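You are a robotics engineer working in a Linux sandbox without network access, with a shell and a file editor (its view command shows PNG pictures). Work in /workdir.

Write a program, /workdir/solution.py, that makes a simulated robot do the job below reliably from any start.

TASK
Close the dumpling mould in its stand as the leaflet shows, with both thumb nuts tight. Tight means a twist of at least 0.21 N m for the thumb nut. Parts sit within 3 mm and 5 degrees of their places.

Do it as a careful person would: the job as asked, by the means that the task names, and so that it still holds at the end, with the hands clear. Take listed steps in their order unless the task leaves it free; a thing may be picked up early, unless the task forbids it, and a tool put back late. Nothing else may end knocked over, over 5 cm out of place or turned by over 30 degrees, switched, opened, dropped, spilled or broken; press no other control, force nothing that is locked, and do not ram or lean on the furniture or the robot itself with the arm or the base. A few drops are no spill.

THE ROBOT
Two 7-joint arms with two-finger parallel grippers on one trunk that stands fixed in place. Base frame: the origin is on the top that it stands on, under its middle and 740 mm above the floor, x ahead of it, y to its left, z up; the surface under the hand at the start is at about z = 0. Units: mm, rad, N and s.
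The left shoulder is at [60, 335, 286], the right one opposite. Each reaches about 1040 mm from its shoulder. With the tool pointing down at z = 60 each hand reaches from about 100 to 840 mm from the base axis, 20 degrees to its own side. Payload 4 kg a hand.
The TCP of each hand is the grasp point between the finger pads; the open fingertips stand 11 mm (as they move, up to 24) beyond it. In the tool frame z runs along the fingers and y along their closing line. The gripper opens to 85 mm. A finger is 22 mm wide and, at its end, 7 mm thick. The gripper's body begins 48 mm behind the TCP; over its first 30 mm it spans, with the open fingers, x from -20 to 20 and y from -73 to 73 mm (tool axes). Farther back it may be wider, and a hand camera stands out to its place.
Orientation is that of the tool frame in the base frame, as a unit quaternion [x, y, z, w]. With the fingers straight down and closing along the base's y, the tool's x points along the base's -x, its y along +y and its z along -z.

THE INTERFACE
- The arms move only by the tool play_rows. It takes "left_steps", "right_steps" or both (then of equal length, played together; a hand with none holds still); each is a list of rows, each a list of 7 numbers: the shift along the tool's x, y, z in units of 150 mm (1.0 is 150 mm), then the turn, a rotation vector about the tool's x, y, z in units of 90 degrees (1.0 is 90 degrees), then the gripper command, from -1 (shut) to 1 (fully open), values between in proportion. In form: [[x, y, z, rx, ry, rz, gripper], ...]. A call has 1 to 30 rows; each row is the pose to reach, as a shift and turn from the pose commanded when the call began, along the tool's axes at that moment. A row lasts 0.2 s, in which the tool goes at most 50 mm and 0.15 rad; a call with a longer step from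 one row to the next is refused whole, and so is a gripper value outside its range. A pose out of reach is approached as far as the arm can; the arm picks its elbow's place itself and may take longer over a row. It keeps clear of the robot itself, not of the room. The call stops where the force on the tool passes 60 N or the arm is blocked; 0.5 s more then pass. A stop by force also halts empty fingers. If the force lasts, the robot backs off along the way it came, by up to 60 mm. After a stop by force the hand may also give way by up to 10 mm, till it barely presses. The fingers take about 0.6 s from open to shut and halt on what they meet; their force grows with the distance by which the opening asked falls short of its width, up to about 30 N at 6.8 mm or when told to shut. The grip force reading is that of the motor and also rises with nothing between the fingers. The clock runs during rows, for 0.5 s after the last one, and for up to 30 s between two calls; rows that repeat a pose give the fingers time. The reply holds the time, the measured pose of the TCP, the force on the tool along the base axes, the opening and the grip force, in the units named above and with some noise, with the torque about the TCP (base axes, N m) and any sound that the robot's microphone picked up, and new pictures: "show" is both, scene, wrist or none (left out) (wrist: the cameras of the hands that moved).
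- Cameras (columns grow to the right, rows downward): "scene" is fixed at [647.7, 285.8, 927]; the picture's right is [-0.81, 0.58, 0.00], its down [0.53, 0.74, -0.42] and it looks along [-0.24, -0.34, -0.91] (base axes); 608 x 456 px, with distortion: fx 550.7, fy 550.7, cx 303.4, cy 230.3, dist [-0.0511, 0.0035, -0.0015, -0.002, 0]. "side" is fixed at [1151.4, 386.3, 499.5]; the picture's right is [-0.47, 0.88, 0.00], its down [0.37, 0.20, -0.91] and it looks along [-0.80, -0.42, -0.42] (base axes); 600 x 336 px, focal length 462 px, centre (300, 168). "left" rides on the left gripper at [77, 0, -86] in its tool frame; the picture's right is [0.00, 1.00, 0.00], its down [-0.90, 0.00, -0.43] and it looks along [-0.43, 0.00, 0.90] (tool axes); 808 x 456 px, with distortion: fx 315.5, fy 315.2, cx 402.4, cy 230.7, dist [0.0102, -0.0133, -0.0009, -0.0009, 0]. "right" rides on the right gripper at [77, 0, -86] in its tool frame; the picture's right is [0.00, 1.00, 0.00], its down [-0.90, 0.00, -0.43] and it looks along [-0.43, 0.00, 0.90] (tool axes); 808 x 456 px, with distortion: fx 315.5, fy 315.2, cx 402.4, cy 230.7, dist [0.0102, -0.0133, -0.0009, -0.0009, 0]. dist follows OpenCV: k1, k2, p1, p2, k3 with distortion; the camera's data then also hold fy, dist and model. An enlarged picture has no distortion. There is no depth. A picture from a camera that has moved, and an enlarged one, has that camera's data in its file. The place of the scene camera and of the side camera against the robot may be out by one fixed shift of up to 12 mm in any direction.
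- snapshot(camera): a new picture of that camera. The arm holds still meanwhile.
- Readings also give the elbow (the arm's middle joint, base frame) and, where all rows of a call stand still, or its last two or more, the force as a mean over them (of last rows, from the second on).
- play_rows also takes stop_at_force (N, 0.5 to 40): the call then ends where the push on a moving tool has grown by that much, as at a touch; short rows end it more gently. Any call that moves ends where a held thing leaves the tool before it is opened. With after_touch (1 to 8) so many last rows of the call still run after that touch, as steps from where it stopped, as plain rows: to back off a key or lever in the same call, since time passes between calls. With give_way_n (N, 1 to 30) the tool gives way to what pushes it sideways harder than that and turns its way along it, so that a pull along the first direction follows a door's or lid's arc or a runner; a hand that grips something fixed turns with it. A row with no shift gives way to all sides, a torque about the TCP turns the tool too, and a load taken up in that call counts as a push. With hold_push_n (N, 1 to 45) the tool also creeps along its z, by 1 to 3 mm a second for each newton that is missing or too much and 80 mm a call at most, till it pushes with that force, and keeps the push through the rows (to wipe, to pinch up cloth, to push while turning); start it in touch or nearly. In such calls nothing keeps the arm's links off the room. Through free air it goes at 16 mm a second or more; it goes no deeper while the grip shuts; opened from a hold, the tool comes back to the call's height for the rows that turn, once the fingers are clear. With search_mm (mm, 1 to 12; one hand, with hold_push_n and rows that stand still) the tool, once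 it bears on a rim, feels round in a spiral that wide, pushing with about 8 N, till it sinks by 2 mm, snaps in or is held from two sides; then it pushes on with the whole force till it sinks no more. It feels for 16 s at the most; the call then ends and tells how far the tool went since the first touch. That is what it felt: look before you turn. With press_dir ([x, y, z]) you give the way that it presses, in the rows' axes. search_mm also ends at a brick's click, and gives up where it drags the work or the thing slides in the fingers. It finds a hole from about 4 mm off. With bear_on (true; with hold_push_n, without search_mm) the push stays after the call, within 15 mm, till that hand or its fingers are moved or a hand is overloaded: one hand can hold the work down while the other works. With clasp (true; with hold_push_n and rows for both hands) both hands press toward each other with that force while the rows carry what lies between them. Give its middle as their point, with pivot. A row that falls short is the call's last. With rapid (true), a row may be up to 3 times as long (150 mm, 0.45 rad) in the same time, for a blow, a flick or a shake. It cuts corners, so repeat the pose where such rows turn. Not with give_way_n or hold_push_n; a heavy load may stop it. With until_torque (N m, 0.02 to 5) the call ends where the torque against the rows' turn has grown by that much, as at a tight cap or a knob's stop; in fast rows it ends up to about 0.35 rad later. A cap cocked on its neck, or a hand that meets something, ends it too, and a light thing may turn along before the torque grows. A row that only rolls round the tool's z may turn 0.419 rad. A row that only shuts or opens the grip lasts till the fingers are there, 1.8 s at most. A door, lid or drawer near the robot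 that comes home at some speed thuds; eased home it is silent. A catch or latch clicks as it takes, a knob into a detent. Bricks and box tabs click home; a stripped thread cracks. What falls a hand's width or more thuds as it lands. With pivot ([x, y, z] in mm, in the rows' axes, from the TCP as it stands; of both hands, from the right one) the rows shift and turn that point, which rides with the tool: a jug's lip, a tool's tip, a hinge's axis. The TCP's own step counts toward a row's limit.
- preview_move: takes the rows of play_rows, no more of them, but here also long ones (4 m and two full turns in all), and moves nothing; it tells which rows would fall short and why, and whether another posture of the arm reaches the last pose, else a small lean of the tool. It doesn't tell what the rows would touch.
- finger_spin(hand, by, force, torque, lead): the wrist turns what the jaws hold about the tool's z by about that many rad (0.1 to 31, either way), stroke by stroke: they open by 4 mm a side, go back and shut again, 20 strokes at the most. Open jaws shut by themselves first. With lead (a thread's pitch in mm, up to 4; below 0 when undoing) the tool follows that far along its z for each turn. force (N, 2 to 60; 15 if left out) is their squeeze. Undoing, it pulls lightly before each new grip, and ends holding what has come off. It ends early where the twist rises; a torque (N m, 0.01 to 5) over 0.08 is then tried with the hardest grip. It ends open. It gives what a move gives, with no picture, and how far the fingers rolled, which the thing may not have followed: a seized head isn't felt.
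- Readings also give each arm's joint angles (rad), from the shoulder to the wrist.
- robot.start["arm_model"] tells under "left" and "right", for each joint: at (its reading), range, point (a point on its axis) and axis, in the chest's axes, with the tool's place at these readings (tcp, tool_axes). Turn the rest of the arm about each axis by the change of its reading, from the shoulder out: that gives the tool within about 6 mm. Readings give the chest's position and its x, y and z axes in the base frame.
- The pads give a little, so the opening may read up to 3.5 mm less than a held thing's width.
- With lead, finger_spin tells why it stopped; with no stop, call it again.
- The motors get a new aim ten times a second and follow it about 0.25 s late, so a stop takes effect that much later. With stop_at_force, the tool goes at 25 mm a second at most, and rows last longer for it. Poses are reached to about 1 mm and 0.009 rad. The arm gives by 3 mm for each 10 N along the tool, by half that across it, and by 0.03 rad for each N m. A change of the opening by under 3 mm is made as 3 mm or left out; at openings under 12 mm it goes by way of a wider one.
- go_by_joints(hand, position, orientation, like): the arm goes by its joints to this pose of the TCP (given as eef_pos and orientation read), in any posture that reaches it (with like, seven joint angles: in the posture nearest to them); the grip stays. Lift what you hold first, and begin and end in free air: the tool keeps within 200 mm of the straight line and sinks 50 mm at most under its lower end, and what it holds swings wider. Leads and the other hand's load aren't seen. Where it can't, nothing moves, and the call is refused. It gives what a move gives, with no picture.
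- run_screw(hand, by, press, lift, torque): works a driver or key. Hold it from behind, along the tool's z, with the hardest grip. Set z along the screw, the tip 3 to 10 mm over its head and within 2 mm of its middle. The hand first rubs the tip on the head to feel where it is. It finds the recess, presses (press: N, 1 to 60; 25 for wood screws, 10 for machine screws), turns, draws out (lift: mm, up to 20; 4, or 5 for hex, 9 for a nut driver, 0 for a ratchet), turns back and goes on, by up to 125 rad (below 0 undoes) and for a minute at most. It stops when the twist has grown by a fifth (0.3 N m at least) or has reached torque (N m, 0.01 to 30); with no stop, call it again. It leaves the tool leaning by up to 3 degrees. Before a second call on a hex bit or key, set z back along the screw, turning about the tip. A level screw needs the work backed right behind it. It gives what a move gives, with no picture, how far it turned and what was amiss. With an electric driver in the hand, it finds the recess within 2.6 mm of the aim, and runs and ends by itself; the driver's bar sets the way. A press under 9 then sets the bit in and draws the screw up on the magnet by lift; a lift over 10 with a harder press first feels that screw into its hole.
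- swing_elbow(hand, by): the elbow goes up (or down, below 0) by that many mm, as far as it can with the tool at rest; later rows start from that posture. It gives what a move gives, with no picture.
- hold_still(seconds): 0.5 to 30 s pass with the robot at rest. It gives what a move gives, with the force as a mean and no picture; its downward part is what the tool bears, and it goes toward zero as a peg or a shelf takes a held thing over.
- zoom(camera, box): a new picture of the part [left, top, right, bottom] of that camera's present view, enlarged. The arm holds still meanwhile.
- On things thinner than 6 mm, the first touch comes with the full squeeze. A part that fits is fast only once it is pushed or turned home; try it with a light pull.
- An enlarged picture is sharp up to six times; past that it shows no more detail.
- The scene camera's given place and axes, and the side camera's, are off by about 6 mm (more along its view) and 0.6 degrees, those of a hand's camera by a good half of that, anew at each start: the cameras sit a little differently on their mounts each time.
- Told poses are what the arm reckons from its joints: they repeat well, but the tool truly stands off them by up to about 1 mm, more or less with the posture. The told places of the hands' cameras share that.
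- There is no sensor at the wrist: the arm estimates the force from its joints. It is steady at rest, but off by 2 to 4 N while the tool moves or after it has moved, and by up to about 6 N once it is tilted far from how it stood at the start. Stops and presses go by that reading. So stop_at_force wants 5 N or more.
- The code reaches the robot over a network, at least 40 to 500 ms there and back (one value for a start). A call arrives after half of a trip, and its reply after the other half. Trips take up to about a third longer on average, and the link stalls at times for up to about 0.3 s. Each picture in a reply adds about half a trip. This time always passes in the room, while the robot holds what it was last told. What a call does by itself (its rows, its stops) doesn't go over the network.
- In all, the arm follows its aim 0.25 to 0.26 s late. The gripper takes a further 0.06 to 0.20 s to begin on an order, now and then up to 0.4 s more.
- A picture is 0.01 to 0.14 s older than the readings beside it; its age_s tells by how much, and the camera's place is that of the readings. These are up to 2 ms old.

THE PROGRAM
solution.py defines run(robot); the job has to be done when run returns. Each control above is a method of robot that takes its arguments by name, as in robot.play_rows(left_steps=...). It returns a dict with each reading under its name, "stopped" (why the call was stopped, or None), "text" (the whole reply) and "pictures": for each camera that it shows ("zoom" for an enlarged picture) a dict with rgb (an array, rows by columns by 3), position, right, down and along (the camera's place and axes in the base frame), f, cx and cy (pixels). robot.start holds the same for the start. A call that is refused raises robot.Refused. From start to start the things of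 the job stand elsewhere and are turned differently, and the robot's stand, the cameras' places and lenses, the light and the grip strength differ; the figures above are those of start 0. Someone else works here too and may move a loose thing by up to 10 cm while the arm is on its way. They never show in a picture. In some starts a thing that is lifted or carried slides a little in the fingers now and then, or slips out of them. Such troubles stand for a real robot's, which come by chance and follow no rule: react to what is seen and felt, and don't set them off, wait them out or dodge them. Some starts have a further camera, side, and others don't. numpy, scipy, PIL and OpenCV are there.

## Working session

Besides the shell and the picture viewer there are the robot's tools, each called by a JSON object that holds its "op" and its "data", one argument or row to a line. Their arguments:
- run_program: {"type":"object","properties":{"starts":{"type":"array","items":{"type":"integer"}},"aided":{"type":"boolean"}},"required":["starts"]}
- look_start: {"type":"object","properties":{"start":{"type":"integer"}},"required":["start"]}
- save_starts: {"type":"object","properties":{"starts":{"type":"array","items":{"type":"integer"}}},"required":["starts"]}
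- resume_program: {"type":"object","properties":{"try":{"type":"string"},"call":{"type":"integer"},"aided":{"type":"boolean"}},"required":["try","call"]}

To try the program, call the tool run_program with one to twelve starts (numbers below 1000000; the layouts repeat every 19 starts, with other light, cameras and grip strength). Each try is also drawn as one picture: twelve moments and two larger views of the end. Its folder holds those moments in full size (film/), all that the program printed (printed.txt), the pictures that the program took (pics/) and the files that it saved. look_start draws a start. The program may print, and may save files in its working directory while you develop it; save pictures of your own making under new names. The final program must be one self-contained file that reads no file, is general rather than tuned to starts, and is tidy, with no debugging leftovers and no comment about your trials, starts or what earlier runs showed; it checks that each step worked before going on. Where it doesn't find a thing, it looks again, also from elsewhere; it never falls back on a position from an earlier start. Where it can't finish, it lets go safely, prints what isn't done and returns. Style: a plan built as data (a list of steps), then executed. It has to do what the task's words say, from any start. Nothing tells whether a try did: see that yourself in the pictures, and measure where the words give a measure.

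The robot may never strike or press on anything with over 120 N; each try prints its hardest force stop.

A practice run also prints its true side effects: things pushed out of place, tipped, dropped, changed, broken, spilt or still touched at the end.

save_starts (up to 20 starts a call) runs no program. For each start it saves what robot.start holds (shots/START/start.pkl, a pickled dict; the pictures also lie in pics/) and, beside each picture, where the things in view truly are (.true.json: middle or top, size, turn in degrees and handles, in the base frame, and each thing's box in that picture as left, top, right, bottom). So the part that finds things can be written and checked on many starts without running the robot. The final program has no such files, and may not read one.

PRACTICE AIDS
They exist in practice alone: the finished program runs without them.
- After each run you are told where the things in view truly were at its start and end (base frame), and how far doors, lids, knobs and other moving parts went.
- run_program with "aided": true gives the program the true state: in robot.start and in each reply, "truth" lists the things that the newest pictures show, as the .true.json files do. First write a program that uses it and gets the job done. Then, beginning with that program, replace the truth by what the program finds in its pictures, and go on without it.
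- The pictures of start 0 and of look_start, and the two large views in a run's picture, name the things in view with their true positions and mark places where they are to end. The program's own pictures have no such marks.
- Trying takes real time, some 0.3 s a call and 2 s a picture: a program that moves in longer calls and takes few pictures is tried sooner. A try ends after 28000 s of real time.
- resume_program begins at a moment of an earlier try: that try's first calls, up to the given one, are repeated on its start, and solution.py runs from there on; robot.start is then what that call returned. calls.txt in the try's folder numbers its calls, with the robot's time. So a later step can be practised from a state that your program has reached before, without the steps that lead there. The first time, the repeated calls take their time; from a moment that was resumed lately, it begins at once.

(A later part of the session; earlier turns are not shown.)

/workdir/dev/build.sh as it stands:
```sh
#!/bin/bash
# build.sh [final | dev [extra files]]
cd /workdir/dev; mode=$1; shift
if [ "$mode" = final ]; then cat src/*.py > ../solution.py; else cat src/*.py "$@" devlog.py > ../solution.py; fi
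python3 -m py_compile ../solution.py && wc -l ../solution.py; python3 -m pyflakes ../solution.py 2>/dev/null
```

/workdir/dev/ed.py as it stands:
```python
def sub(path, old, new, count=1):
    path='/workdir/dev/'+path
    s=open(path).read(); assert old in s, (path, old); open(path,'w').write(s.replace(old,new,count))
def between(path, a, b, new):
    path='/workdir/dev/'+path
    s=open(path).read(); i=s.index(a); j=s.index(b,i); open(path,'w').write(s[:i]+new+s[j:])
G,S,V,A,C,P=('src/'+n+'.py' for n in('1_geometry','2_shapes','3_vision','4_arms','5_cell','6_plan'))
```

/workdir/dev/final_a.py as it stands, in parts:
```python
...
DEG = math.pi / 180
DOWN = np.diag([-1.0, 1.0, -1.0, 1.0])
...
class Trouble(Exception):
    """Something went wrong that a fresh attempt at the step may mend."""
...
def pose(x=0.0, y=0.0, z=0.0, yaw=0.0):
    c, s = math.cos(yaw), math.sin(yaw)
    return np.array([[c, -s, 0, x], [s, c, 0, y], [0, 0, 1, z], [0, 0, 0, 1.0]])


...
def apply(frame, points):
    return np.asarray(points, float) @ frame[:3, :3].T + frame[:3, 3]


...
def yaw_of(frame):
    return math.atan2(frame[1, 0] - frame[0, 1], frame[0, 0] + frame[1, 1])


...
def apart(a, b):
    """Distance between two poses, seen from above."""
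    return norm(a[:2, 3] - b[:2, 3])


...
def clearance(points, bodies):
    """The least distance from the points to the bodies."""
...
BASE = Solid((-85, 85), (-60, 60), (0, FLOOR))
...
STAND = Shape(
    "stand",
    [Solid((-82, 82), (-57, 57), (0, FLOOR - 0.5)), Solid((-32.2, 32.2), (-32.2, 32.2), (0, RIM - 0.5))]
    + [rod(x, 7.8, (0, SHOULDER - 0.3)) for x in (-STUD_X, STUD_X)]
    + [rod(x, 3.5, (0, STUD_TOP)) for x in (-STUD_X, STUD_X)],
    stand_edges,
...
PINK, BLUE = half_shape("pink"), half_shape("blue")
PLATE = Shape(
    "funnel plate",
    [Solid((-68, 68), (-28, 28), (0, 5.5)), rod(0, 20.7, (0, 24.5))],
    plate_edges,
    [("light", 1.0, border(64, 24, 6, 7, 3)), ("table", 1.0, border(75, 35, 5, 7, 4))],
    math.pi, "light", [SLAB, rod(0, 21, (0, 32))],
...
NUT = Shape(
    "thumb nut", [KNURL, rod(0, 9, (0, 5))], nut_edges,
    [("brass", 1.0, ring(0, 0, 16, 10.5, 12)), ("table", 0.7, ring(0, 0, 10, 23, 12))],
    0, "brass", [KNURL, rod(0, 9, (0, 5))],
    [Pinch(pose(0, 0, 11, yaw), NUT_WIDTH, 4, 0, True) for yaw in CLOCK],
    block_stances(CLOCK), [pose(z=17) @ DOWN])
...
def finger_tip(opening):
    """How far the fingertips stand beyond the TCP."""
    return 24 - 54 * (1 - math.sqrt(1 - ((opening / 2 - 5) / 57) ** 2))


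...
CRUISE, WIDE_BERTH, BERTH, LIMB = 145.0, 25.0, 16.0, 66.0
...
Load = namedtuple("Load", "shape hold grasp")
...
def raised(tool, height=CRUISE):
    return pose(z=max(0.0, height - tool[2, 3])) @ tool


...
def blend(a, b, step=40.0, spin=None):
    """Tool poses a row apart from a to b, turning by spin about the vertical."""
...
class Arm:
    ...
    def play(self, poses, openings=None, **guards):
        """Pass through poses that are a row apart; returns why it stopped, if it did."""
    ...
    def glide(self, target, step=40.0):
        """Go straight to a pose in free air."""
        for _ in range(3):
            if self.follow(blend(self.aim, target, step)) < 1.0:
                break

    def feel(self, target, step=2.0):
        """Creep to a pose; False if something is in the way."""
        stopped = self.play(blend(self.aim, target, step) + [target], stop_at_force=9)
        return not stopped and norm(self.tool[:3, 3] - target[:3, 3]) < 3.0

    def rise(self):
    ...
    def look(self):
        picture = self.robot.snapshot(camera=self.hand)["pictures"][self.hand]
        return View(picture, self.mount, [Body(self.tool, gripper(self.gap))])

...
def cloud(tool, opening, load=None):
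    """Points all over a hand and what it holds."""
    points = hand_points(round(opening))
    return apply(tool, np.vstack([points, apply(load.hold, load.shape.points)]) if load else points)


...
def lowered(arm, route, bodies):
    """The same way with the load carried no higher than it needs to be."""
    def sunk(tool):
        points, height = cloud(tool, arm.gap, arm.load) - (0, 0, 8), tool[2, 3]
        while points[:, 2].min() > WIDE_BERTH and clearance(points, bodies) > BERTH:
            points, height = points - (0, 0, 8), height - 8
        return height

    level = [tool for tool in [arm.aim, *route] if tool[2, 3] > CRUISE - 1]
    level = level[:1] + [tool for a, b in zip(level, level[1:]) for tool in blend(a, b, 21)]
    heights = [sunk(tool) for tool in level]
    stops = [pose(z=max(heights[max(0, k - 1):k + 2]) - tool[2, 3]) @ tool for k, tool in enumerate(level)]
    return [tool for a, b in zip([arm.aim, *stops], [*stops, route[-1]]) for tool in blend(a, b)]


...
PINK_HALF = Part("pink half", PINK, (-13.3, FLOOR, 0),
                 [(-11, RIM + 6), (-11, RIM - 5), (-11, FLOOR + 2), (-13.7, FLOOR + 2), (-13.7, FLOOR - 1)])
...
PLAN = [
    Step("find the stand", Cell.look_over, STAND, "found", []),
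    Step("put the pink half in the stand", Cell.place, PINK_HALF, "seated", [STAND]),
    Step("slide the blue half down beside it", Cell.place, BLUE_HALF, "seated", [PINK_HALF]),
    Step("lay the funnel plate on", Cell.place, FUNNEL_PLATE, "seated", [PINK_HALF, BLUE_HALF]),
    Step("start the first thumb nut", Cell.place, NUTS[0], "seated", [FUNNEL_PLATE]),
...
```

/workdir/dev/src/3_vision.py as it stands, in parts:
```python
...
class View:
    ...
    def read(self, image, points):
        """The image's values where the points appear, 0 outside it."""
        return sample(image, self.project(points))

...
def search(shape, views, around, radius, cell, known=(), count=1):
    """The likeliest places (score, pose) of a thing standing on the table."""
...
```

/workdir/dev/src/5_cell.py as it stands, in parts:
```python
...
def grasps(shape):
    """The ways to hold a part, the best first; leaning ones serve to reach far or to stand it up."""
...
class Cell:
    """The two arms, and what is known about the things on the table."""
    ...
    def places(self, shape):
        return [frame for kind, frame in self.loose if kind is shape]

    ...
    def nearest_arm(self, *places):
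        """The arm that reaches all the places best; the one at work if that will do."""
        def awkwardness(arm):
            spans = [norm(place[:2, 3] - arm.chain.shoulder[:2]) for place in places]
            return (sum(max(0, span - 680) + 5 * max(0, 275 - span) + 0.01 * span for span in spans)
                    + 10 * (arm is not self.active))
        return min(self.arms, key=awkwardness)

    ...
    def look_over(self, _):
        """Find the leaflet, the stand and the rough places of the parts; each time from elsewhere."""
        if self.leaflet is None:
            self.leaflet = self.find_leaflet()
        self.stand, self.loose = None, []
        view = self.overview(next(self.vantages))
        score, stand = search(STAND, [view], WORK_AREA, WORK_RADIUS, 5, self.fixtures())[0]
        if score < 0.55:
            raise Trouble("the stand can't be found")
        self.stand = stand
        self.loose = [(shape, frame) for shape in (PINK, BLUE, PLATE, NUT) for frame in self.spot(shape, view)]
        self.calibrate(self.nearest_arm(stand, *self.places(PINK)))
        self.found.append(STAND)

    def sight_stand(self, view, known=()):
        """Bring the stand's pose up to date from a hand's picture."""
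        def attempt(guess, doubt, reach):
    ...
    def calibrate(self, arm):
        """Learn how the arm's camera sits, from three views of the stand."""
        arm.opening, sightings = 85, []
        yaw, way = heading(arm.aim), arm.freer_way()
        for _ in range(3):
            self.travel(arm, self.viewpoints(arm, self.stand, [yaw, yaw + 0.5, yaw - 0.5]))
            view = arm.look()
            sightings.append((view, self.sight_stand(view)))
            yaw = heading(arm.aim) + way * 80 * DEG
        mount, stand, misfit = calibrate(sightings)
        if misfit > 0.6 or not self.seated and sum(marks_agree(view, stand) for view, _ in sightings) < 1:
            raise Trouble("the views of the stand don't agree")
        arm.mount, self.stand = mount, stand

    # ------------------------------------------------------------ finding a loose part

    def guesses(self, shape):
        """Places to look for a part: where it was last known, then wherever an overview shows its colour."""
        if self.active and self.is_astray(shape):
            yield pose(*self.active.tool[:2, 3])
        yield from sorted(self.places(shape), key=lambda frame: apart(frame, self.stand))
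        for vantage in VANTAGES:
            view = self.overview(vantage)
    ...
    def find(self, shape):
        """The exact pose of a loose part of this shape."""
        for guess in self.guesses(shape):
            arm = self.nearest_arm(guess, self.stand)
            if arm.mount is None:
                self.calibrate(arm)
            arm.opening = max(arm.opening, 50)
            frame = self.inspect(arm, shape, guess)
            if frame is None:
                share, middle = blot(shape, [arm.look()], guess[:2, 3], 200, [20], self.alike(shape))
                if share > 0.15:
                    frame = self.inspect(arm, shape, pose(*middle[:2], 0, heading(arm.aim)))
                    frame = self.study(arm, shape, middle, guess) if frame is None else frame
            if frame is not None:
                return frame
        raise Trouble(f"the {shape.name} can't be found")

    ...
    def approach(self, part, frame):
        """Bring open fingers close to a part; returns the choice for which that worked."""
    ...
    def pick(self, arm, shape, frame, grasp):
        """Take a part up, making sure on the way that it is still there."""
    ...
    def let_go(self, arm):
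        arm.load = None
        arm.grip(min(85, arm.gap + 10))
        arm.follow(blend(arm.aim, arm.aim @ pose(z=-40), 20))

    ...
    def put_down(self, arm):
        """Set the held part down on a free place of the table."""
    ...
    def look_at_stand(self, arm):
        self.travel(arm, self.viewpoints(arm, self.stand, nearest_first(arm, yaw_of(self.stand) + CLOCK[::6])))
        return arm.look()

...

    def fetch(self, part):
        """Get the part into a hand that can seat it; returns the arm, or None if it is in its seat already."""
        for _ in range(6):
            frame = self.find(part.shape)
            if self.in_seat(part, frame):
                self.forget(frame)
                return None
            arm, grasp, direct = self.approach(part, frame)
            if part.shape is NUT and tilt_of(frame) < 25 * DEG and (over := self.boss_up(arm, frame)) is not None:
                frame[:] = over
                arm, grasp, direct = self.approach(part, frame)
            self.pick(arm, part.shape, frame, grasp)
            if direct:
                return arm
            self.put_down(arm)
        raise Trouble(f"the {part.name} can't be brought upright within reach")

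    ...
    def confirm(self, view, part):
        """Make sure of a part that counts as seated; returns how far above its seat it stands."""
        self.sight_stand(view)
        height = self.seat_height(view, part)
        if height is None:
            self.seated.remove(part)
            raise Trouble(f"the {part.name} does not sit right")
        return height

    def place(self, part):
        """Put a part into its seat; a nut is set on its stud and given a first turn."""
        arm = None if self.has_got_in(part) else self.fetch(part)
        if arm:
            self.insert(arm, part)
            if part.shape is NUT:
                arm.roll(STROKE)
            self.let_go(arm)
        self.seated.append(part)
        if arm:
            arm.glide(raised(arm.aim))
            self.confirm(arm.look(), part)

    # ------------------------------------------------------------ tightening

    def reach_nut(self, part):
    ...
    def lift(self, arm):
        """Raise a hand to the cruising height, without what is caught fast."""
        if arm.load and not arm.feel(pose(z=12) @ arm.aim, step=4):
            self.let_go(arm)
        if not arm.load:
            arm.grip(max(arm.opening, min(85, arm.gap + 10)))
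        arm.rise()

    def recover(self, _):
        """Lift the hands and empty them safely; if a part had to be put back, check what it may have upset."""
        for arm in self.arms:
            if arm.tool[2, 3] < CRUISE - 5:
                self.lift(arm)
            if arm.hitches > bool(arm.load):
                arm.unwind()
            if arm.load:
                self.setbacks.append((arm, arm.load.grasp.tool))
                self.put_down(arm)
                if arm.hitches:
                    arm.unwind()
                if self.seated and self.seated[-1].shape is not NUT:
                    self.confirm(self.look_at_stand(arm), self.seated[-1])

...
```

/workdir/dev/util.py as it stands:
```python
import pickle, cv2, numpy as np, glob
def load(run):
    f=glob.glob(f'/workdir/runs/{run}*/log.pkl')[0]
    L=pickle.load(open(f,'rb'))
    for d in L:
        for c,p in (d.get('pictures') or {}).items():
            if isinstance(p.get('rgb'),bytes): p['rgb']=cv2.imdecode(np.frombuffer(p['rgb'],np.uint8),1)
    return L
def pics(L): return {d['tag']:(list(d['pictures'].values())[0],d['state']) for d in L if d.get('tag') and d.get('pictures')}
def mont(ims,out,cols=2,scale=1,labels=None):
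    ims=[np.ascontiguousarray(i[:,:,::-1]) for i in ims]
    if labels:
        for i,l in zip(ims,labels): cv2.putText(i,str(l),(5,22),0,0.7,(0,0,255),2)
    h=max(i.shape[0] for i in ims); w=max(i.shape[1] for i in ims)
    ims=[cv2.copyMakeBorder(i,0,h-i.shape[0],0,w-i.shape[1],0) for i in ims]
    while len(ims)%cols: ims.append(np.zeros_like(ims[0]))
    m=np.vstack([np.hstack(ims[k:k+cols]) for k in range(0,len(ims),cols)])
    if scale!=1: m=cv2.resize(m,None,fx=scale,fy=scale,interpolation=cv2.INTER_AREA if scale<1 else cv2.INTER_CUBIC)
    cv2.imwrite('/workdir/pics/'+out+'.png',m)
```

```bash
cd /workdir/dev; cp -r src src_v7; python3 - <<'E'
from ed import *
sub(A,'''    """The same way with the load carried no higher than it needs to be."""
    def sunk(tool):
        points, height = cloud(tool, arm.gap, arm.load) - (0, 0, 8), tool[2, 3]
        while points[:, 2].min() > WIDE_BERTH and clearance(points, bodies) > BERTH:
            points, height = points - (0, 0, 8), height - 8
        return height

''','''    """The same way with the load carried low, but clear of the bodies even if it hangs from the fingertips."""
    def sunk(tool):
        points, height = cloud(tool, arm.gap, arm.load) - (0, 0, 8), tool[2, 3]
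        while points[:, 2].min() > WIDE_BERTH and clearance(np.vstack([points, points - (0, 0, sag)]), bodies) > BERTH:
            points, height = points - (0, 0, 8), height - 8
        return height

    sag = max(0.0, finger_tip(arm.gap) - apply(arm.load.hold, arm.load.shape.points)[:, 2].min() - 5)
''')
sub(C,'''        if height is None:
            self.seated.remove(part)
            raise Trouble(f"the {part.name} does not sit right")
        return height
''','''        if height is None:
            self.seated = [other for other in self.seated if other is not part and part.shape is not PINK]
            raise Trouble(f"the {part.name} does not sit right")
        return height

    def confirm_open(self, view):
        """Make sure of what lies open in the stand: the halves, or else the part seated last."""
        for part in self.seated if self.seated[-1].shape.is_half else self.seated[-1:]:
            self.confirm(view, part)
''')
sub(C,'''            arm.glide(raised(arm.aim))
            self.confirm(arm.look(), part)
''','''            arm.glide(raised(arm.aim))
            self.confirm_open(arm.look())
        elif part.shape.is_half:
            self.confirm_open(self.look_at_stand(self.active))
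''')
sub(C,'''                    self.confirm(self.look_at_stand(arm), self.seated[-1])''','''                    self.confirm_open(self.look_at_stand(arm))''')
sub(C,'''    def fetch(self, part):
        """Get the part into a hand that can seat it; returns the arm, or None if it is in its seat already."""
''','''    def clear_stand(self):
        """Take the blue half out if it has got into the stand before the pink one."""
        half = next(part for part in self.parts if part.shape is BLUE)
        if all(apart(frame, self.stand) < BASE.half[1] for frame in self.places(BLUE)):
            frame = self.find(BLUE)
            if apart(frame, self.stand) < BASE.half[1]:
                arm, grasp, _ = self.approach(half, frame)
                self.pick(arm, BLUE, frame, grasp)
                self.put_down(arm)

    def fetch(self, part):
        """Get the part into a hand that can seat it; returns the arm, or None if it is in its seat already."""
        if part.shape is PINK:
            self.clear_stand()
''')
sub(C,'''        if arm.load and not arm.feel(pose(z=12) @ arm.aim, step=4):
            self.let_go(arm)''','''        if arm.load and arm.creep(pose(z=12) @ arm.aim, step=4):
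            self.let_go(arm)''')
sub(A,'''    def feel(self, target, step=2.0):
        """Creep to a pose; False if something is in the way."""
        stopped = self.play(blend(self.aim, target, step) + [target], stop_at_force=9)
        return not stopped and norm(self.tool[:3, 3] - target[:3, 3]) < 3.0
''','''    def creep(self, target, step):
        """Go slowly toward a pose, up to a touch; returns why it stopped, if it did."""
        return self.play(blend(self.aim, target, step) + [target], stop_at_force=9)

    def feel(self, target, step=2.0):
        """Creep to a pose; False if something is in the way."""
        return not self.creep(target, step) and norm(self.tool[:3, 3] - target[:3, 3]) < 3.0
''')
E
grep -n "arm.feel(" src/5_cell.py; grep -n -B14 -A3 "calibrate(.*!!" ../runs/034_start407/trace.txt | cut -c1-170 | head -90
```

```text
443:        if not arm.feel(frame @ grasp.tool, step=5):
501:        arm.feel(pose(z=-33) @ arm.aim, step=4)
603:            if not arm.feel(self.stations(arm, part, spin, nudge)[reached], step=4):
610:            while arm.feel(stations[reached + 1]) and reached + 1 < last:
665:        if not arm.feel(pose(z=height) @ seat, step=5):
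733:                arm.feel(pose(z=-arm.tool[2, 3]) @ arm.aim, step=4)
172-    best_of -> Fit([488.43 149.21  78.74 -88.35   0.11] q0.96 n77) (0.0s)
173-  [150 t223] confirm(_, thumb nut by the pink half) -> 6.74 
174-  [150 t223] place(thumb nut by the pink half) -> None 
175-  [150 t223] has_got_in(thumb nut by the blue half) -> False 
176-  [154 t235] reach(right) -> True at [ 319.4  -660.6   379.3   116.56    0.11] q [-0.47  0.27  0.62  1.35 -0.16  1.57 -0.04] droop 3 gap 40.0
177-  [158 t242] reach(left) -> True at [490.1   97.5  144.8   58.92   0.16] q [ 0.15  0.66 -0.55  1.59  0.39  1.    1.29] droop 16 gap 85.2
178-    best_of -> Fit([492.47 100.98   0.67 -88.38   0.04] q0.87 n155) (0.0s)
179-  [159 t242] sight_stand(_) -> Fit([492.47 100.98   0.67 -88.38   0.04] q0.87 n155) 
180-  [161 t246] reach(left) -> True at [492.6  101.3  144.8  138.78   0.11] q [ 0.37  0.6  -0.18  1.59  0.13  0.96  0.13] droop 2 gap 85.2
181-    best_of -> Fit([483.7   99.19 -10.3  -88.44   0.06] q0.74 n82) (0.0s)
182-  [162 t246] sight_stand(_) -> Fit([483.7   99.19 -10.3  -88.44   0.06] q0.74 n82) 
183-  [164 t251] reach(left) -> True at [ 483.8    99.6   145.2  -141.32    0.16] q [ 0.61  0.57  0.18  1.63 -0.12  0.95 -1.06] droop 1 gap 85.2
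184-    best_of -> Fit([485.28  92.44 -11.74 -88.81   0.02] q0.71 n77) (0.0s)
185-  [165 t251] sight_stand(_) -> Fit([485.28  92.44 -11.74 -88.81   0.02] q0.71 n77) 
186:  [165 t251] calibrate(left) !! the views of the stand don't agree
187-  [165 t251] place(thumb nut by the blue half) !! the views of the stand don't agree
188-Could not start the second thumb nut: the views of the stand don't agree.
189-  [165 t251] recover(None) -> None 
190-  [165 t251] has_got_in(thumb nut by the blue half) -> False 
191-  [167 t253] reach(left) -> True at [ 485.5    92.9   145.4  -141.36    0.11] q [ 0.62  0.58  0.18  1.61 -0.12  0.96 -1.07] droop 1 gap 85.2
192-    best_of -> Fit([485.87  91.22  -2.3  -89.29   0.03] q0.70 n71) (0.0s)
193-  [168 t253] sight_stand(_) -> Fit([485.87  91.22  -2.3  -89.29   0.03] q0.70 n71) 
194-  [170 t257] reach(left) -> True at [485.6   90.9  145.1  138.63   0.11] q [ 0.39  0.59 -0.19  1.6   0.13  0.96  0.1 ] droop 2 gap 85.2
195-    best_of -> Fit([485.58  99.58   8.45 -88.34   0.05] q0.72 n77) (0.0s)
196-  [171 t257] sight_stand(_) -> Fit([485.58  99.58   8.45 -88.34   0.05] q0.72 n77) 
197-  [173 t261] reach(left) -> True at [485.5   99.5  145.1   59.08   0.11] q [ 0.15  0.65 -0.55  1.61  0.39  0.99  1.28] droop 15 gap 85.2
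198-    best_of -> Fit([492.62 101.21   0.69 -88.45   0.16] q0.87 n162) (0.0s)
199-  [174 t261] sight_stand(_) -> Fit([492.62 101.21   0.69 -88.45   0.16] q0.87 n162) 
200:  [174 t261] calibrate(left) !! the views of the stand don't agree
201-  [174 t261] place(thumb nut by the blue half) !! the views of the stand don't agree
202-Could not start the second thumb nut: the views of the stand don't agree.
203-  [174 t261] recover(None) -> None 
204-  [174 t261] has_got_in(thumb nut by the blue half) -> False 
205-  [176 t264] reach(left) -> True at [492.6  101.5  144.9   59.08   0.11] q [ 0.14  0.66 -0.55  1.59  0.39  1.    1.29] droop 16 gap 85.2
206-    best_of -> Fit([492.44 101.31   0.59 -88.46   0.13] q0.91 n172) (0.0s)
207-  [177 t264] sight_stand(_) -> Fit([492.44 101.31   0.59 -88.46   0.13] q0.91 n172) 
208-  [179 t268] reach(left) -> True at [492.4  100.9  144.9  139.14   0.11] q [ 0.37  0.6  -0.18  1.59  0.13  0.96  0.12] droop 2 gap 85.2
209-    best_of -> Fit([488.63  99.92   9.73 -88.47   0.05] q0.66 n64) (0.0s)
210-  [180 t268] sight_stand(_) -> Fit([488.63  99.92   9.73 -88.47   0.05] q0.66 n64) 
211-  [182 t273] reach(left) -> True at [ 488.6   100.3   144.5  -141.1     0.16] q [ 0.61  0.58  0.18  1.61 -0.12  0.96 -1.06] droop 1 gap 85.2
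212-    best_of -> Fit([485.05  93.24 -12.2  -88.63   0.01] q0.71 n80) (0.0s)
213-  [183 t273] sight_stand(_) -> Fit([485.05  93.24 -12.2  -88.63   0.01] q0.71 n80) 
214:  [183 t273] calibrate(left) !! the views of the stand don't agree
215-  [183 t273] place(thumb nut by the blue half) !! the views of the stand don't agree
216-Could not start the second thumb nut: the views of the stand don't agree.
217-  [183 t273] recover(None) -> None 
```

```bash
cd /workdir/runs; grep -l "don't agree" */printed.txt */trace.txt 2>/dev/null | tr '\n' ' '; echo; for f in 02[5-9]_*/trace.txt 03*/trace.txt; do awk -v f=$f '/place\(funnel plate\) -> None/{p=1} /sight_stand/{a=b;b=c;c=$0} /calibrate\(/&&p{print f; gsub(/.*Fit/,"",a); gsub(/.*Fit/,"",b); gsub(/.*Fit/,"",c); print "   ",a,b,c; print "   ",$0}' $f; done | cut -c1-200; sed -n 217,235p 034_start407/trace.txt | cut -c1-170
```

```text
026_start8/printed.txt 034_start407/printed.txt 026_start8/trace.txt 034_start407/trace.txt 
026_start8/trace.txt
    ([495.02  95.58   0.25 -88.44   0.33] q0.95 n178)  ([493.04  97.87   3.32 -88.49   0.03] q0.64 n65)  ([485.25  96.99  -0.24 -88.51   0.01] q0.87 n97) 
      [178 t248] calibrate(left) !! the views of the stand don't agree
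026_start8/trace.txt
    ([485.22  97.01  -0.2  -88.47   0.05] q0.85 n93)  ([490.53  97.59   3.65 -88.49   0.07] q0.77 n78)  ([495.1   95.3    0.35 -88.43   0.36] q0.96 n175) 
      [187 t256] calibrate(left) -> None [ 2.58 -3.56  0.15] [-0.43  0.41  0.02] [489.94  94.61   0.   -88.27   0.  ]
027_start215/trace.txt
    ([364.7  -50.06  -1.28 129.15   0.13] q0.86 n98)  ([366.38 -51.23  -0.77 129.17   0.12] q0.97 n144)  ([367.68 -50.41  -0.46 129.2    0.06] q0.84 n116) 
      [168 t271] calibrate(left) -> None [-0.61  0.4  -0.75] [-0.1  -0.17 -0.06] [366.28 -49.9   -0.   129.16   0.  ]
034_start407/trace.txt
    ([492.47 100.98   0.67 -88.38   0.04] q0.87 n155)  ([483.7   99.19 -10.3  -88.44   0.06] q0.74 n82)  ([485.28  92.44 -11.74 -88.81   0.02] q0.71 n77) 
      [165 t251] calibrate(left) !! the views of the stand don't agree
034_start407/trace.txt
    ([485.87  91.22  -2.3  -89.29   0.03] q0.70 n71)  ([485.58  99.58   8.45 -88.34   0.05] q0.72 n77)  ([492.62 101.21   0.69 -88.45   0.16] q0.87 n162) 
      [174 t261] calibrate(left) !! the views of the stand don't agree
034_start407/trace.txt
    ([492.44 101.31   0.59 -88.46   0.13] q0.91 n172)  ([488.63  99.92   9.73 -88.47   0.05] q0.66 n64)  ([485.05  93.24 -12.2  -88.63   0.01] q0.71 n80) 
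      [183 t273] calibrate(left) !! the views of the stand don't agree
034_start407/trace.txt
    ([485.17  92.05   1.15 -88.64   0.05] q0.67 n66)  ([485.69  98.43   0.24 -88.43   0.03] q0.75 n83)  ([492.54 100.92   0.35 -88.42   0.12] q0.85 n142) 
      [192 t284] calibrate(left) -> None [-0.47 -5.75 -2.08] [-0.13  0.05  0.02] [489.79  95.56   0.01 -88.49   0.  ]
  [183 t273] recover(None) -> None 
  [183 t273] has_got_in(thumb nut by the blue half) -> False 
  [185 t275] reach(left) -> True at [ 484.9    92.9   144.9  -141.1     0.11] q [ 0.62  0.58  0.18  1.61 -0.12  0.96 -1.08] droop 1 gap 85.2
    best_of -> Fit([485.17  92.05   1.15 -88.64   0.05] q0.67 n66) (0.0s)
  [186 t275] sight_stand(_) -> Fit([485.17  92.05   1.15 -88.64   0.05] q0.67 n66) 
  [188 t280] reach(left) -> True at [485.4   92.5  144.7  138.89   0.26] q [ 0.39  0.6  -0.19  1.6   0.13  0.96  0.1 ] droop 2 gap 85.2
    best_of -> Fit([485.69  98.43   0.24 -88.43   0.03] q0.75 n83) (0.0s)
  [189 t280] sight_stand(_) -> Fit([485.69  98.43   0.24 -88.43   0.03] q0.75 n83) 
  [191 t284] reach(left) -> True at [486.2   98.2  145.2   58.82   0.23] q [ 0.15  0.65 -0.56  1.61  0.39  0.99  1.29] droop 16 gap 85.2
    best_of -> Fit([492.54 100.92   0.35 -88.42   0.12] q0.85 n142) (0.0s)
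  [192 t284] sight_stand(_) -> Fit([492.54 100.92   0.35 -88.42   0.12] q0.85 n142) 
  [192 t284] calibrate(left) -> None [-0.47 -5.75 -2.08] [-0.13  0.05  0.02] [489.79  95.56   0.01 -88.49   0.  ]
  [195 t290] reach(left) -> True at [ 221.9  -164.8   145.4    58.92    0.23] q [ 0.95  0.71 -0.53  1.47  0.39  1.06  0.55] droop 17 gap 85.2
    best_of -> Fit([ 219.71 -166.34   -0.      0.      0.  ] q0.80 n64) (0.0s)
    best_of -> Fit([ 366.66 -137.05    0.      0.      0.  ] q0.00 n0) (0.0s)
  [196 t290] refresh(_, [ 221.66 -164.55]) -> ((thumb nut, [ 219.71 -166.34   -0.      0.      0.  ])) 
  [196 t290] inspect(left, thumb nut, [ 221.66 -164.55   -0.01    0.      0.  ]) -> [ 219.71 -166.34   -0.      0.      0.  ] 
  [198 t295] reach(left) -> True at [ 219.7  -165.8    67.8    59.9     0.26] q [ 0.98  0.83 -0.48  1.54  0.44  0.89  0.49] droop 17 gap 48.4
  [198 t295] approach(thumb nut by the blue half, [ 219.71 -166.34   -0.      0.      0.  ]) -> (left, Grasp([ 0.    0.   30.16 60.    0.  ] w30 m18 c0.0), True) 
```

```bash
cd /workdir/dev; python3 - <<'E'
from ed import *
sub(C,'''        self.calibrate(self.nearest_arm(stand, *self.places(PINK)))
        self.found.append(STAND)
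''','''        self.calibrate(self.nearest_arm(stand, *self.places(PINK)))
        for _, frame in self.loose:
            self.arm_for(frame)  # the empty stand serves best for calibrating
        self.found.append(STAND)
''')
sub(C,'''        arm.mount, self.stand = mount, stand

''','''        arm.mount, self.stand = mount, stand

    def arm_for(self, place):
        """The arm to bring a part from this place to the stand, with its camera calibrated."""
        arm = self.nearest_arm(place, self.stand)
        if arm.mount is None:
            self.calibrate(arm)
        return arm

''')
sub(C,'''            arm = self.nearest_arm(guess, self.stand)
            if arm.mount is None:
                self.calibrate(arm)
''','''            arm = self.arm_for(guess)
''')
sub(C,"arm.feel(pose(z=-33) @ arm.aim, step=4)","arm.creep(pose(z=-33) @ arm.aim, step=4)")
sub(C,"arm.feel(pose(z=-arm.tool[2, 3]) @ arm.aim, step=4)","arm.creep(pose(z=-arm.tool[2, 3]) @ arm.aim, step=4)")
E
cat > from408.py <<'E'

# ---- resume 034_start408 with the pink half believed seated
import pickle as _p2, re as _re
_init=Cell.__init__
def _i(self,robot,parts):
    f='/workdir/runs/034_start408'; tx=open(f+'/trace.txt').read()
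    st=_p2.load(open(f+'/start.pkl','rb')); now=dict(robot.start)
    robot.start=dict(st,**{k:v for k,v in now.items() if k.startswith(('left_','right_'))})
    _init(self,robot,parts)
    v=list(map(float,_re.search(r'find_leaflet\(\) -> \[(.*?)\]',tx)[1].split())); self.leaflet=pose(*v[:3],v[3]*DEG)
    self.stand=pose(269.8,81.2,0,163.8*DEG); self.found=[STAND]; self.seated=[PINK_HALF]
    for arm in self.arms:
        m=list(_re.finditer(r'calibrate\(%s\) -> None \[(.*?)\] \[(.*?)\]'%arm.hand,tx))[-1]
        arm.mount=np.r_[list(map(float,m[1].split())),np.radians(list(map(float,m[2].split())))]
    self.loose=[(PLATE,pose(505,280,0,82*DEG)),(NUT,pose(428,185)),(NUT,pose(443,-38))]
    self.active=self.arms[1]
Cell.__init__=_i
PLAN[:]=PLAN[:4]
E
cat notight.py caps.py; ./build.sh dev from408.py; grep -n "start" ../runs/034_start408/trace.txt | head -3
```

```text
PLAN[:]=PLAN[:6]
MAX_CALLS=700
MAX_CPU=550
MAX_CALLS,MAX_CPU=850,600
1935 ../solution.py
315:Could not start the first thumb nut: the thumb nut slipped out of the fingers.
336:Could not start the first thumb nut: the fingers met something beside the thumb nut.
353:Could not start the first thumb nut: the thumb nut slipped out of the fingers.
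```

{"op": "resume_program", "data": {
  "try": "034_start408",
  "call": 166,
  "aided": true
}}

```text
start 408: the program ran to its end; ended at 822 s after 354 calls; force stops 0; side effects: none; picture: runs/036_start408/film.png
truly, at the start (base frame, mm): mould stand middle [271.0, 81.0, 41.0], turned 164.0 degrees; pink mould half middle [302.0, 207.0, 26.0], turned -164.0 degrees; blue mould half middle [489.0, -151.0, 26.0], turned 31.0 degrees; funnel plate middle [496.0, 289.0, 16.0], turned 84.0 degrees; thumb nut middle [428.0, 185.0, 9.0], turned -170.0 degrees; thumb nut middle [443.0, -38.0, 9.0], turned 107.0 degrees; leaflet middle [667.0, -11.0, 133.0], turned -90.0 degrees
truly, at the end (base frame, mm): mould stand middle [271.0, 81.0, 41.0], turned 164.0 degrees; pink mould half middle [282.0, 78.0, 40.0], turned 164.0 degrees; blue mould half middle [259.0, 85.0, 40.0], turned -16.0 degrees; funnel plate middle [270.0, 82.0, 82.0], turned -17.0 degrees; thumb nut middle [428.0, 185.0, 9.0], turned -170.0 degrees; thumb nut middle [443.0, -38.0, 9.0], turned 107.0 degrees
Could not slide the blue half down beside it: the pink half does not sit right.
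Could not put the pink half in the stand: the blue half slipped out of the fingers.
Could not put the pink half in the stand: the blue half slipped out of the fingers.
cpu 66 calls 354
```

```bash
cd /workdir; grep -v "best_of\|reach(\|refresh\|blot\|sight_\|check_unm\|feel(" runs/036_start408/trace.txt | cut -c1-180
```

```text
  [5 t279] has_got_in(blue half) -> True 
  [8 t281] confirm(_, pink half) !! the pink half does not sit right
  [8 t281] place(blue half) !! the pink half does not sit right
Could not slide the blue half down beside it: the pink half does not sit right.
  [8 t281] recover(None) -> None 
  [11 t284] has_got_in(pink half) -> False 
  [14 t286] inspect(right, blue half, [270.   81.6   0.    0.    0. ]) -> None 
  [18 t288] inspect(right, blue half, [262.    81.6    0.    -0.08   0.  ]) -> None 
    locate -> (0.88, [258.    84.1   14.   -16.16   0.  ]) (1.3s)
      truth [([259.0, 85.0, 40.0], -16.0, 0)] mine [258.   84.1  40. ] up [0. 0. 1.]
  [30 t303] study(right, blue half, [262.   81.6  20. ], [270.   81.6   0.    0.    0. ]) -> [258.    84.1   14.   -16.16   0.  ] 
  [32 t310] approach(blue half, [258.    84.1   14.   -16.16   0.  ]) -> (right, Grasp([  0.    0.   40.2 180.    0. ] w52 m18 c0.0), True) 
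  [38 t318] pick(right, blue half, [258.    84.1   14.   -16.16   0.  ], Grasp([  0.    0.   40.2 180.    0. ] w52 m18 c0.0)) -> None at [257.4   84.3   81.6  163.2    0.16] q [ 1.
      [40] STOPPED stopped in row 5 (right hand): the held thing left the tool; the commanded pose is now the measured one
  [40 t320] put_down(right) !! the blue half slipped out of the fingers
  [40 t320] place(pink half) !! the blue half slipped out of the fingers
Could not put the pink half in the stand: the blue half slipped out of the fingers.
  [40 t320] recover(None) -> None 
  [43 t322] has_got_in(pink half) -> False 
  [46 t324] inspect(right, blue half, [269.3  81.5   0.    0.    0. ]) -> None 
  [50 t326] inspect(right, blue half, [ 245.3    77.5     0.   -179.92    0.  ]) -> None 
    locate -> (0.87, [254.52  73.7   19.97 -21.93  15.69]) (1.3s)
      truth [([257.0, 81.0, 46.0], -21.0, 16)] mine [256.3  80.5  45. ] up [0.07 0.26 0.96]
  [63 t342] study(right, blue half, [245.3  77.5  20. ], [269.3  81.5   0.    0.    0. ]) -> [254.52  73.7   19.97 -21.93  15.69] 
  [66 t351] approach(blue half, [254.52  73.7   19.97 -21.93  15.69]) -> (right, Grasp([ 0.   0.  40.2  0.   0. ] w52 m18 c0.0), True) 
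  [72 t359] pick(right, blue half, [254.52  73.7   19.97 -21.93  15.69], Grasp([ 0.   0.  40.2  0.   0. ] w52 m18 c0.0)) -> None at [258.8   88.8   85.6  -21.05  15.79] q [ 0.94  0
      [74] STOPPED stopped in row 8 (right hand): the held thing left the tool; the commanded pose is now the measured one
  [74 t362] put_down(right) !! the blue half slipped out of the fingers
  [74 t362] place(pink half) !! the blue half slipped out of the fingers
Could not put the pink half in the stand: the blue half slipped out of the fingers.
  [76 t364] recover(None) -> None 
  [76 t364] has_got_in(pink half) -> False 
  [79 t366] inspect(right, blue half, [268.5 -36.5   0.    0.    0. ]) -> None 
  [83 t369] inspect(right, blue half, [260.5  -20.5    0.    -0.04   0.  ]) -> None 
    locate -> (0.94, [284.95 -23.13  13.    -3.58  90.  ]) (1.3s)
      truth [([260.0, -22.0, 13.0], -111.0, 90)] mine [259.  -21.5  13. ] up [-1.    0.06  0.  ]
  [95 t384] study(right, blue half, [260.5 -20.5  20. ], [268.5 -36.5   0.    0.    0. ]) -> [284.95 -23.13  13.    -3.58  90.  ] 
  [111 t416] inspect(right, pink half, [311.14 183.33   0.01  -6.96   0.01]) -> None 
  [127 t442] inspect(right, pink half, [319.14 183.33   0.    -7.17   0.  ]) -> None 
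    locate -> (0.95, [311.14 182.33  52.    -6.94   0.  ]) (1.4s)
      truth [([311.0, 183.0, 26.0], 173.0, 180)] mine [311.14 182.33  26.  ] up [ 0.  0. -1.]
  [141 t466] study(right, pink half, [319.14 183.33  20.  ], [311.14 183.33   0.01  -6.96   0.01]) -> [311.14 182.33  52.    -6.94   0.  ] 
  [143 t476] approach(pink half, [311.14 182.33  52.    -6.94   0.  ]) -> (right, Grasp([ -8.35   0.    14.51 180.   144.  ] w52 m18 c19.2), False) 
  [149 t484] pick(right, pink half, [311.14 182.33  52.    -6.94   0.  ], Grasp([ -8.35   0.    14.51 180.   144.  ] w52 m18 c19.2)) -> None at [330.   180.7   60.2  173.73  35.93]
  [156 t501] put_down(right) -> None 
  [159 t503] inspect(right, pink half, [434.07 110.1   13.02 -51.78  89.94]) -> None 
  [163 t506] inspect(right, pink half, [450.07  90.1    0.   128.21   0.  ]) -> None 
    locate -> (0.99, [434.3  110.38  13.   -51.27  90.  ]) (1.4s)
      truth [([451.0, 90.0, 14.0], -52.0, 90)] mine [450.57  90.1   13.  ] up [ 0.63 -0.78  0.  ]
  [175 t521] study(right, pink half, [450.07  90.1   20.  ], [434.07 110.1   13.02 -51.78  89.94]) -> [434.3  110.38  13.   -51.27  90.  ] 
  [179 t532] approach(pink half, [434.3  110.38  13.   -51.27  90.  ]) -> (right, Grasp([-10.55   0.    35.5    0.    48.  ] w52 m18 c8.4), False) 
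  [185 t539] pick(right, pink half, [434.3  110.38  13.   -51.27  90.  ], Grasp([-10.55   0.    35.5    0.    48.  ] w52 m18 c8.4)) -> None at [464.1   72.9   45.6  -51.37  41.86] 
  [191 t553] put_down(right) -> None 
  [194 t554] inspect(right, pink half, [450.35  89.78  -0.09 -51.26   0.06]) -> [447.79  92.44   0.01 -51.02   0.  ] 
  [196 t558] approach(pink half, [447.79  92.44   0.01 -51.02   0.  ]) -> (right, Grasp([ 0.   0.  40.2  0.   0. ] w52 m18 c0.0), True) 
  [202 t565] pick(right, pink half, [447.79  92.44   0.01 -51.02   0.  ], Grasp([ 0.   0.  40.2  0.   0. ] w52 m18 c0.0)) -> None at [447.5   91.9   67.2  -51.34   0.26] q [ 0.9   
  [214 t592] insert(right, pink half) -> None 
  [218 t596] confirm(_, pink half) -> 0.78 
  [218 t596] place(pink half) -> None 
  [218 t596] has_got_in(blue half) -> False 
  [222 t600] inspect(right, blue half, [284.95 -23.13  13.    -3.58  90.  ]) -> None 
  [226 t603] inspect(right, blue half, [264.95 -23.13   0.   176.31   0.  ]) -> None 
    locate -> (0.94, [284.89 -23.4   13.    -3.91  90.  ]) (2.4s)
      truth [([260.0, -22.0, 13.0], -111.0, 90)] mine [258.95 -21.63  13.  ] up [-1.    0.07  0.  ]
  [239 t623] study(right, blue half, [264.95 -23.13  20.  ], [284.95 -23.13  13.    -3.58  90.  ]) -> [284.89 -23.4   13.    -3.91  90.  ] 
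  [246 t647] approach(blue half, [284.89 -23.4   13.    -3.91  90.  ]) -> (left, Grasp([ 10.55 -23.5   26.    48.    90.  ] w52 m18 c16.4), False) 
  [252 t655] pick(left, blue half, [284.89 -23.4   13.    -3.91  90.  ], Grasp([ 10.55 -23.5   26.    48.    90.  ] w52 m18 c16.4)) -> None at [256.8  -57.8   45.4   86.36  41.95] 
      [256] STOPPED stopped in row 10 (left hand): the force on the tool changed by as much as was asked; the commanded pose now lies on the row's line, as far along as t
  [259 t671] put_down(left) -> None 
  [262 t675] inspect(left, blue half, [272.   -64.37  13.01  85.94  89.94]) -> None 
  [266 t678] inspect(left, blue half, [268.   -88.37   0.    86.03   0.  ]) -> None 
    locate -> (0.93, [271.04 -64.41  13.    86.6   90.  ]) (1.6s)
      truth [([270.0, -90.0, 13.0], -94.0, 90)] mine [269.5  -90.37  13.  ] up [-0.06 -1.    0.  ]
  [279 t698] study(left, blue half, [268.   -88.37  20.  ], [272.   -64.37  13.01  85.94  89.94]) -> [271.04 -64.41  13.    86.6   90.  ] 
  [283 t709] approach(blue half, [271.04 -64.41  13.    86.6   90.  ]) -> (left, Grasp([10.55  0.   35.5   0.   48.  ] w52 m18 c8.4), False) 
  [289 t717] pick(left, blue half, [271.04 -64.41  13.    86.6   90.  ], Grasp([10.55  0.   35.5   0.   48.  ] w52 m18 c8.4)) -> None at [ 268.1  -112.3    45.7    86.61   42.05] q
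      [292] STOPPED stopped in row 10 (left hand): the force on the tool changed by as much as was asked; the commanded pose now lies on the row's line, as far along as t
  [295 t732] put_down(left) -> None 
  [298 t734] inspect(left, blue half, [270.21 -89.86  -0.19  41.65   0.04]) -> [269.38 -89.37  -0.01  44.39   0.  ] 
  [301 t742] approach(blue half, [269.38 -89.37  -0.01  44.39   0.  ]) -> (left, Grasp([  0.    0.   40.2 180.    0. ] w52 m18 c0.0), True) 
  [307 t750] pick(left, blue half, [269.38 -89.37  -0.01  44.39   0.  ], Grasp([  0.    0.   40.2 180.    0. ] w52 m18 c0.0)) -> None at [ 268.3   -91.     67.   -140.48    0.26] q
  [319 t770] insert(left, blue half) -> None 
  [323 t774] confirm(_, pink half) -> 1.19 
  [323 t774] confirm(_, blue half) -> -0.28 
  [323 t774] place(blue half) -> None 
  [323 t774] has_got_in(funnel plate) -> False 
  [327 t779] inspect(left, funnel plate, [494.57 287.99  -0.02  84.54   0.01]) -> [495.69 289.04   0.    84.74   0.  ] 
  [329 t784] approach(funnel plate, [495.69 289.04   0.    84.74   0.  ]) -> (left, Grasp([ 0.    0.   32.83 90.    0.  ] w42 m18 c0.0), True) 
  [335 t792] pick(left, funnel plate, [495.69 289.04   0.    84.74   0.  ], Grasp([ 0.    0.   32.83 90.    0.  ] w42 m18 c0.0)) -> None at [495.6  289.3   59.6  174.96   0.23] q [
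  [345 t810] insert(left, funnel plate) -> None 
  [349 t814] confirm(_, funnel plate) -> -0.39 
  [349 t814] place(funnel plate) -> None 
```

```bash
cd /workdir/dev; cat > hang408.py <<'E'

_fetch=Cell.fetch; _once=[]
def _ft(self,part):
    if _once: return _fetch(self,part)
    _once.append(1); arm=self.arms[1]; g=grasps(BLUE)[0]
    g=[g for g in grasps(BLUE) if g.seats and abs(yaw_of(g.tool@DOWN))<0.1 and g.width==52][0]
    arm.load=Load(BLUE,inv(g.tool),g); arm.opening=0
    return arm
Cell.fetch=_ft
PLAN[:]=PLAN[:3]
E
./build.sh dev from408.py hang408.py
```

```text
1945 ../solution.py
```

{"op": "resume_program", "data": {
  "try": "034_start408",
  "call": 160,
  "aided": true
}}

```text
start 408: the program ran to its end; ended at 302 s after 23 calls; force stops 0; side effects: none; picture: runs/037_start408/film.png
truly, at the start (base frame, mm): mould stand middle [271.0, 81.0, 41.0], turned 164.0 degrees; pink mould half middle [302.0, 207.0, 26.0], turned -164.0 degrees; blue mould half middle [489.0, -151.0, 26.0], turned 31.0 degrees; funnel plate middle [496.0, 289.0, 16.0], turned 84.0 degrees; thumb nut middle [428.0, 185.0, 9.0], turned -170.0 degrees; thumb nut middle [443.0, -38.0, 9.0], turned 107.0 degrees; leaflet middle [667.0, -11.0, 133.0], turned -90.0 degrees
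truly, at the end (base frame, mm): mould stand middle [271.0, 81.0, 41.0], turned 164.0 degrees; pink mould half middle [283.0, 78.0, 40.0], turned 163.0 degrees; blue mould half middle [258.0, 85.0, 40.0], turned -17.0 degrees; funnel plate middle [496.0, 289.0, 16.0], turned 84.0 degrees; thumb nut middle [428.0, 185.0, 9.0], turned -170.0 degrees; thumb nut middle [443.0, -38.0, 9.0], turned 107.0 degrees
cpu 3 calls 23
```

```bash
cd /workdir; grep -v "refresh\|blot\|check_unm" runs/037_start408/trace.txt | cut -c1-180 | head -70
```

```text
  [0 t0] has_got_in(blue half) -> False 
  [5 t274] reach(right) -> True at [256.3   85.6  124.8  -16.1    0.16] q [ 0.63  0.72 -0.81  1.71  0.6   0.98  1.21] droop 35 gap 52.0
    best_of -> Fit([257.04  84.35  82.9  -16.27   1.02] q0.96 n110) (0.0s)
  [6 t274] sight_load(right, _) -> Body([257.04  84.35  82.9  -16.27   1.02]) hold [-1.13 -0.9  41.9 ] [ 0.2  -1.11 -0.18]
  [6 t274] sight_stand(_, (Body([257.04  84.35  82.9  -16.27   1.02]))) -> Fit([269.95  81.24   0.09 163.72   0.02] q0.88 n175) 
  [7 t276] feel([256.21  86.35 113.91 -16.1    1.13]) -> True err [-0.81 -0.25  0.39] F [1.9, 0.3, 0.0]
    best_of -> Fit([255.9   85.59  72.72 -15.87   0.44] q0.89 n102) (0.0s)
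  [8 t276] sight_load(right, _) -> Body([255.9   85.59  72.72 -15.87   0.44]) hold [-1.13 -0.44 41.57] [ 0.26 -0.9   0.23]
  [8 t276] sight_stand(_, (Body([255.9   85.59  72.72 -15.87   0.44]))) -> Fit([269.85  81.23   0.04 163.7    0.03] q0.89 n162) 
  [10 t280] feel([255.85  85.99 100.58 -16.53   0.94]) -> True err [-0.15 -0.09 -0.08] F [-1.3, 1.5, -0.2]
  [11 t284] feel([255.85  85.99  72.78 -16.53   0.94]) -> True err [ 0.05 -0.19 -0.18] F [0.5, 2.6, 2.7]
  [12 t285] feel([257.09  85.63  69.78 -16.53   0.94]) -> True err [ 0.41 -0.03 -0.08] F [0.2, 2.1, 1.0]
  [13 t287] feel([257.09  85.63  61.78 -16.53   0.94]) -> True err [ 0.31 -0.33  0.32] F [2.5, -0.2, -1.1]
  [14 t289] feel([257.09  85.63  54.58 -16.53   0.94]) -> True err [ 0.21 -0.03 -0.18] F [0.3, 0.4, -0.4]
    best_of -> Fit([256.83  84.87  14.32 -16.67   0.88] q0.84 n63) (0.0s)
  [15 t289] sight_load(right, _) -> Body([256.83  84.87  14.32 -16.67   0.88]) hold [-0.2  -0.53 40.08] [ 0.39  0.25 -0.11]
  [15 t289] insert(right, blue half) -> None 
  [19 t293] sight_stand(_) -> Fit([269.63  81.44   0.05 163.66   0.03] q0.86 n224) 
    best_of -> Fit([282.74  77.62  13.93 163.7    0.14] q1.00 n64) (0.1s)
  [19 t293] confirm(_, pink half) -> -0.07 
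  [19 t293] sight_stand(_) -> Fit([269.59  81.45   0.06 163.65   0.03] q0.86 n222) 
    best_of -> Fit([257.23  85.18  13.12 -16.47   0.19] q0.98 n86) (0.0s)
  [19 t293] confirm(_, blue half) -> -0.88 
  [19 t293] place(blue half) -> None 
  [23 t302] reach(right) -> True at [ 321.3  -660.7   379.3  -132.87    0.  ] q [-0.54  0.27  0.52  1.34 -0.13  1.57  1.86] droop 2 gap 62.3
```

```bash
cd /workdir; ls runs/035_start408/pics | tail -5; cat runs/035_start408/calls.txt | tail -3; cd dev; python3 - <<'E'
from util import *
np.set_printoptions(suppress=True,precision=1,linewidth=200)
L=load('037_start408')
for d in L[:6]:
    s=d['state']; print(d['n'],d['call'],s['t'],s['right_eef_pos'],s['right_finger_gap'],s['right_force'],d['stopped'])
    if d['call']=='play_rows': print((np.array(d['kw']['right_steps'])[:,:3]*150).T)
    if d.get('truth'): print([(x['name'],x['centre'],x['tilt']) for x in d['truth'] if 'half' in x['name']])
import glob
f=sorted(glob.glob('/workdir/runs/035_start408/pics/*right.png'))[-1]; print(f)
mont([cv2.imread(f)[:,:,::-1], pics(L)[6][0]['rgb']],'a')
E
```

```text
193_right.json
193_right.png
159 259.3 s play_rows
160 264.3 s play_rows
161 264.5 s snapshot
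1 preview_move 264.3 [276.6, -115.9, 67.2] 52.0 [-0.2, -0.2, -1.4] None
[('pink mould half', [282.0, 78.0, 40.0], 0), ('blue mould half', [277.0, -117.0, 53.0], 0)]
2 play_rows 270.8 [256.3, 84.4, 125.1] 52.0 [-1.4, 0.1, -0.9] None
[[  0.    6.4  12.8  19.2  25.5  31.9  38.3  44.7  51.1  57.5  63.9  70.3  76.7  76.6  76.6]
 [ -0.   15.5  31.1  46.7  62.2  77.7  93.2 108.5 124.1 139.7 155.2 170.8 186.4 186.6 186.6]
 [ -5.8  -5.9  -6.   -6.2 -14.3 -30.4 -46.5 -78.7 -78.8 -78.9 -79.  -79.1 -79.3 -58.5 -58.5]]
[('pink mould half', [282.0, 78.0, 40.0], 0), ('blue mould half', [257.0, 84.0, 111.0], 1)]
3 play_rows 271.9 [256.3, 84.3, 125.2] 52.0 [-1.8, -0.3, -1.1] None
[[0.2 0.2]
 [0.2 0.2]
 [0.3 0.3]]
[('pink mould half', [282.0, 78.0, 40.0], 0), ('blue mould half', [257.0, 84.0, 111.0], 1)]
4 play_rows 273.1 [255.1, 85.3, 123.7] 52.0 [0.2, -1.6, 0.1] None
[[0.2 0.2]
 [0.3 0.3]
 [0.4 0.4]]
[('pink mould half', [282.0, 78.0, 40.0], 0), ('blue mould half', [256.0, 85.0, 110.0], 0)]
5 play_rows 274.2 [256.3, 85.6, 124.8] 52.0 [-0.4, -1.1, -1.2] None
[[-0.3 -0.3]
 [ 0.1  0.1]
 [-0.2 -0.2]]
[('pink mould half', [282.0, 78.0, 40.0], 0), ('blue mould half', [257.0, 85.0, 111.0], 0)]
6 snapshot 274.2 [256.3, 85.6, 124.8] 52.0 [-0.4, -1.1, -1.2] None
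[('pink mould half', [282.0, 78.0, 40.0], 0), ('blue mould half', [257.0, 85.0, 111.0], 0)]
/workdir/runs/035_start408/pics/193_right.png
```

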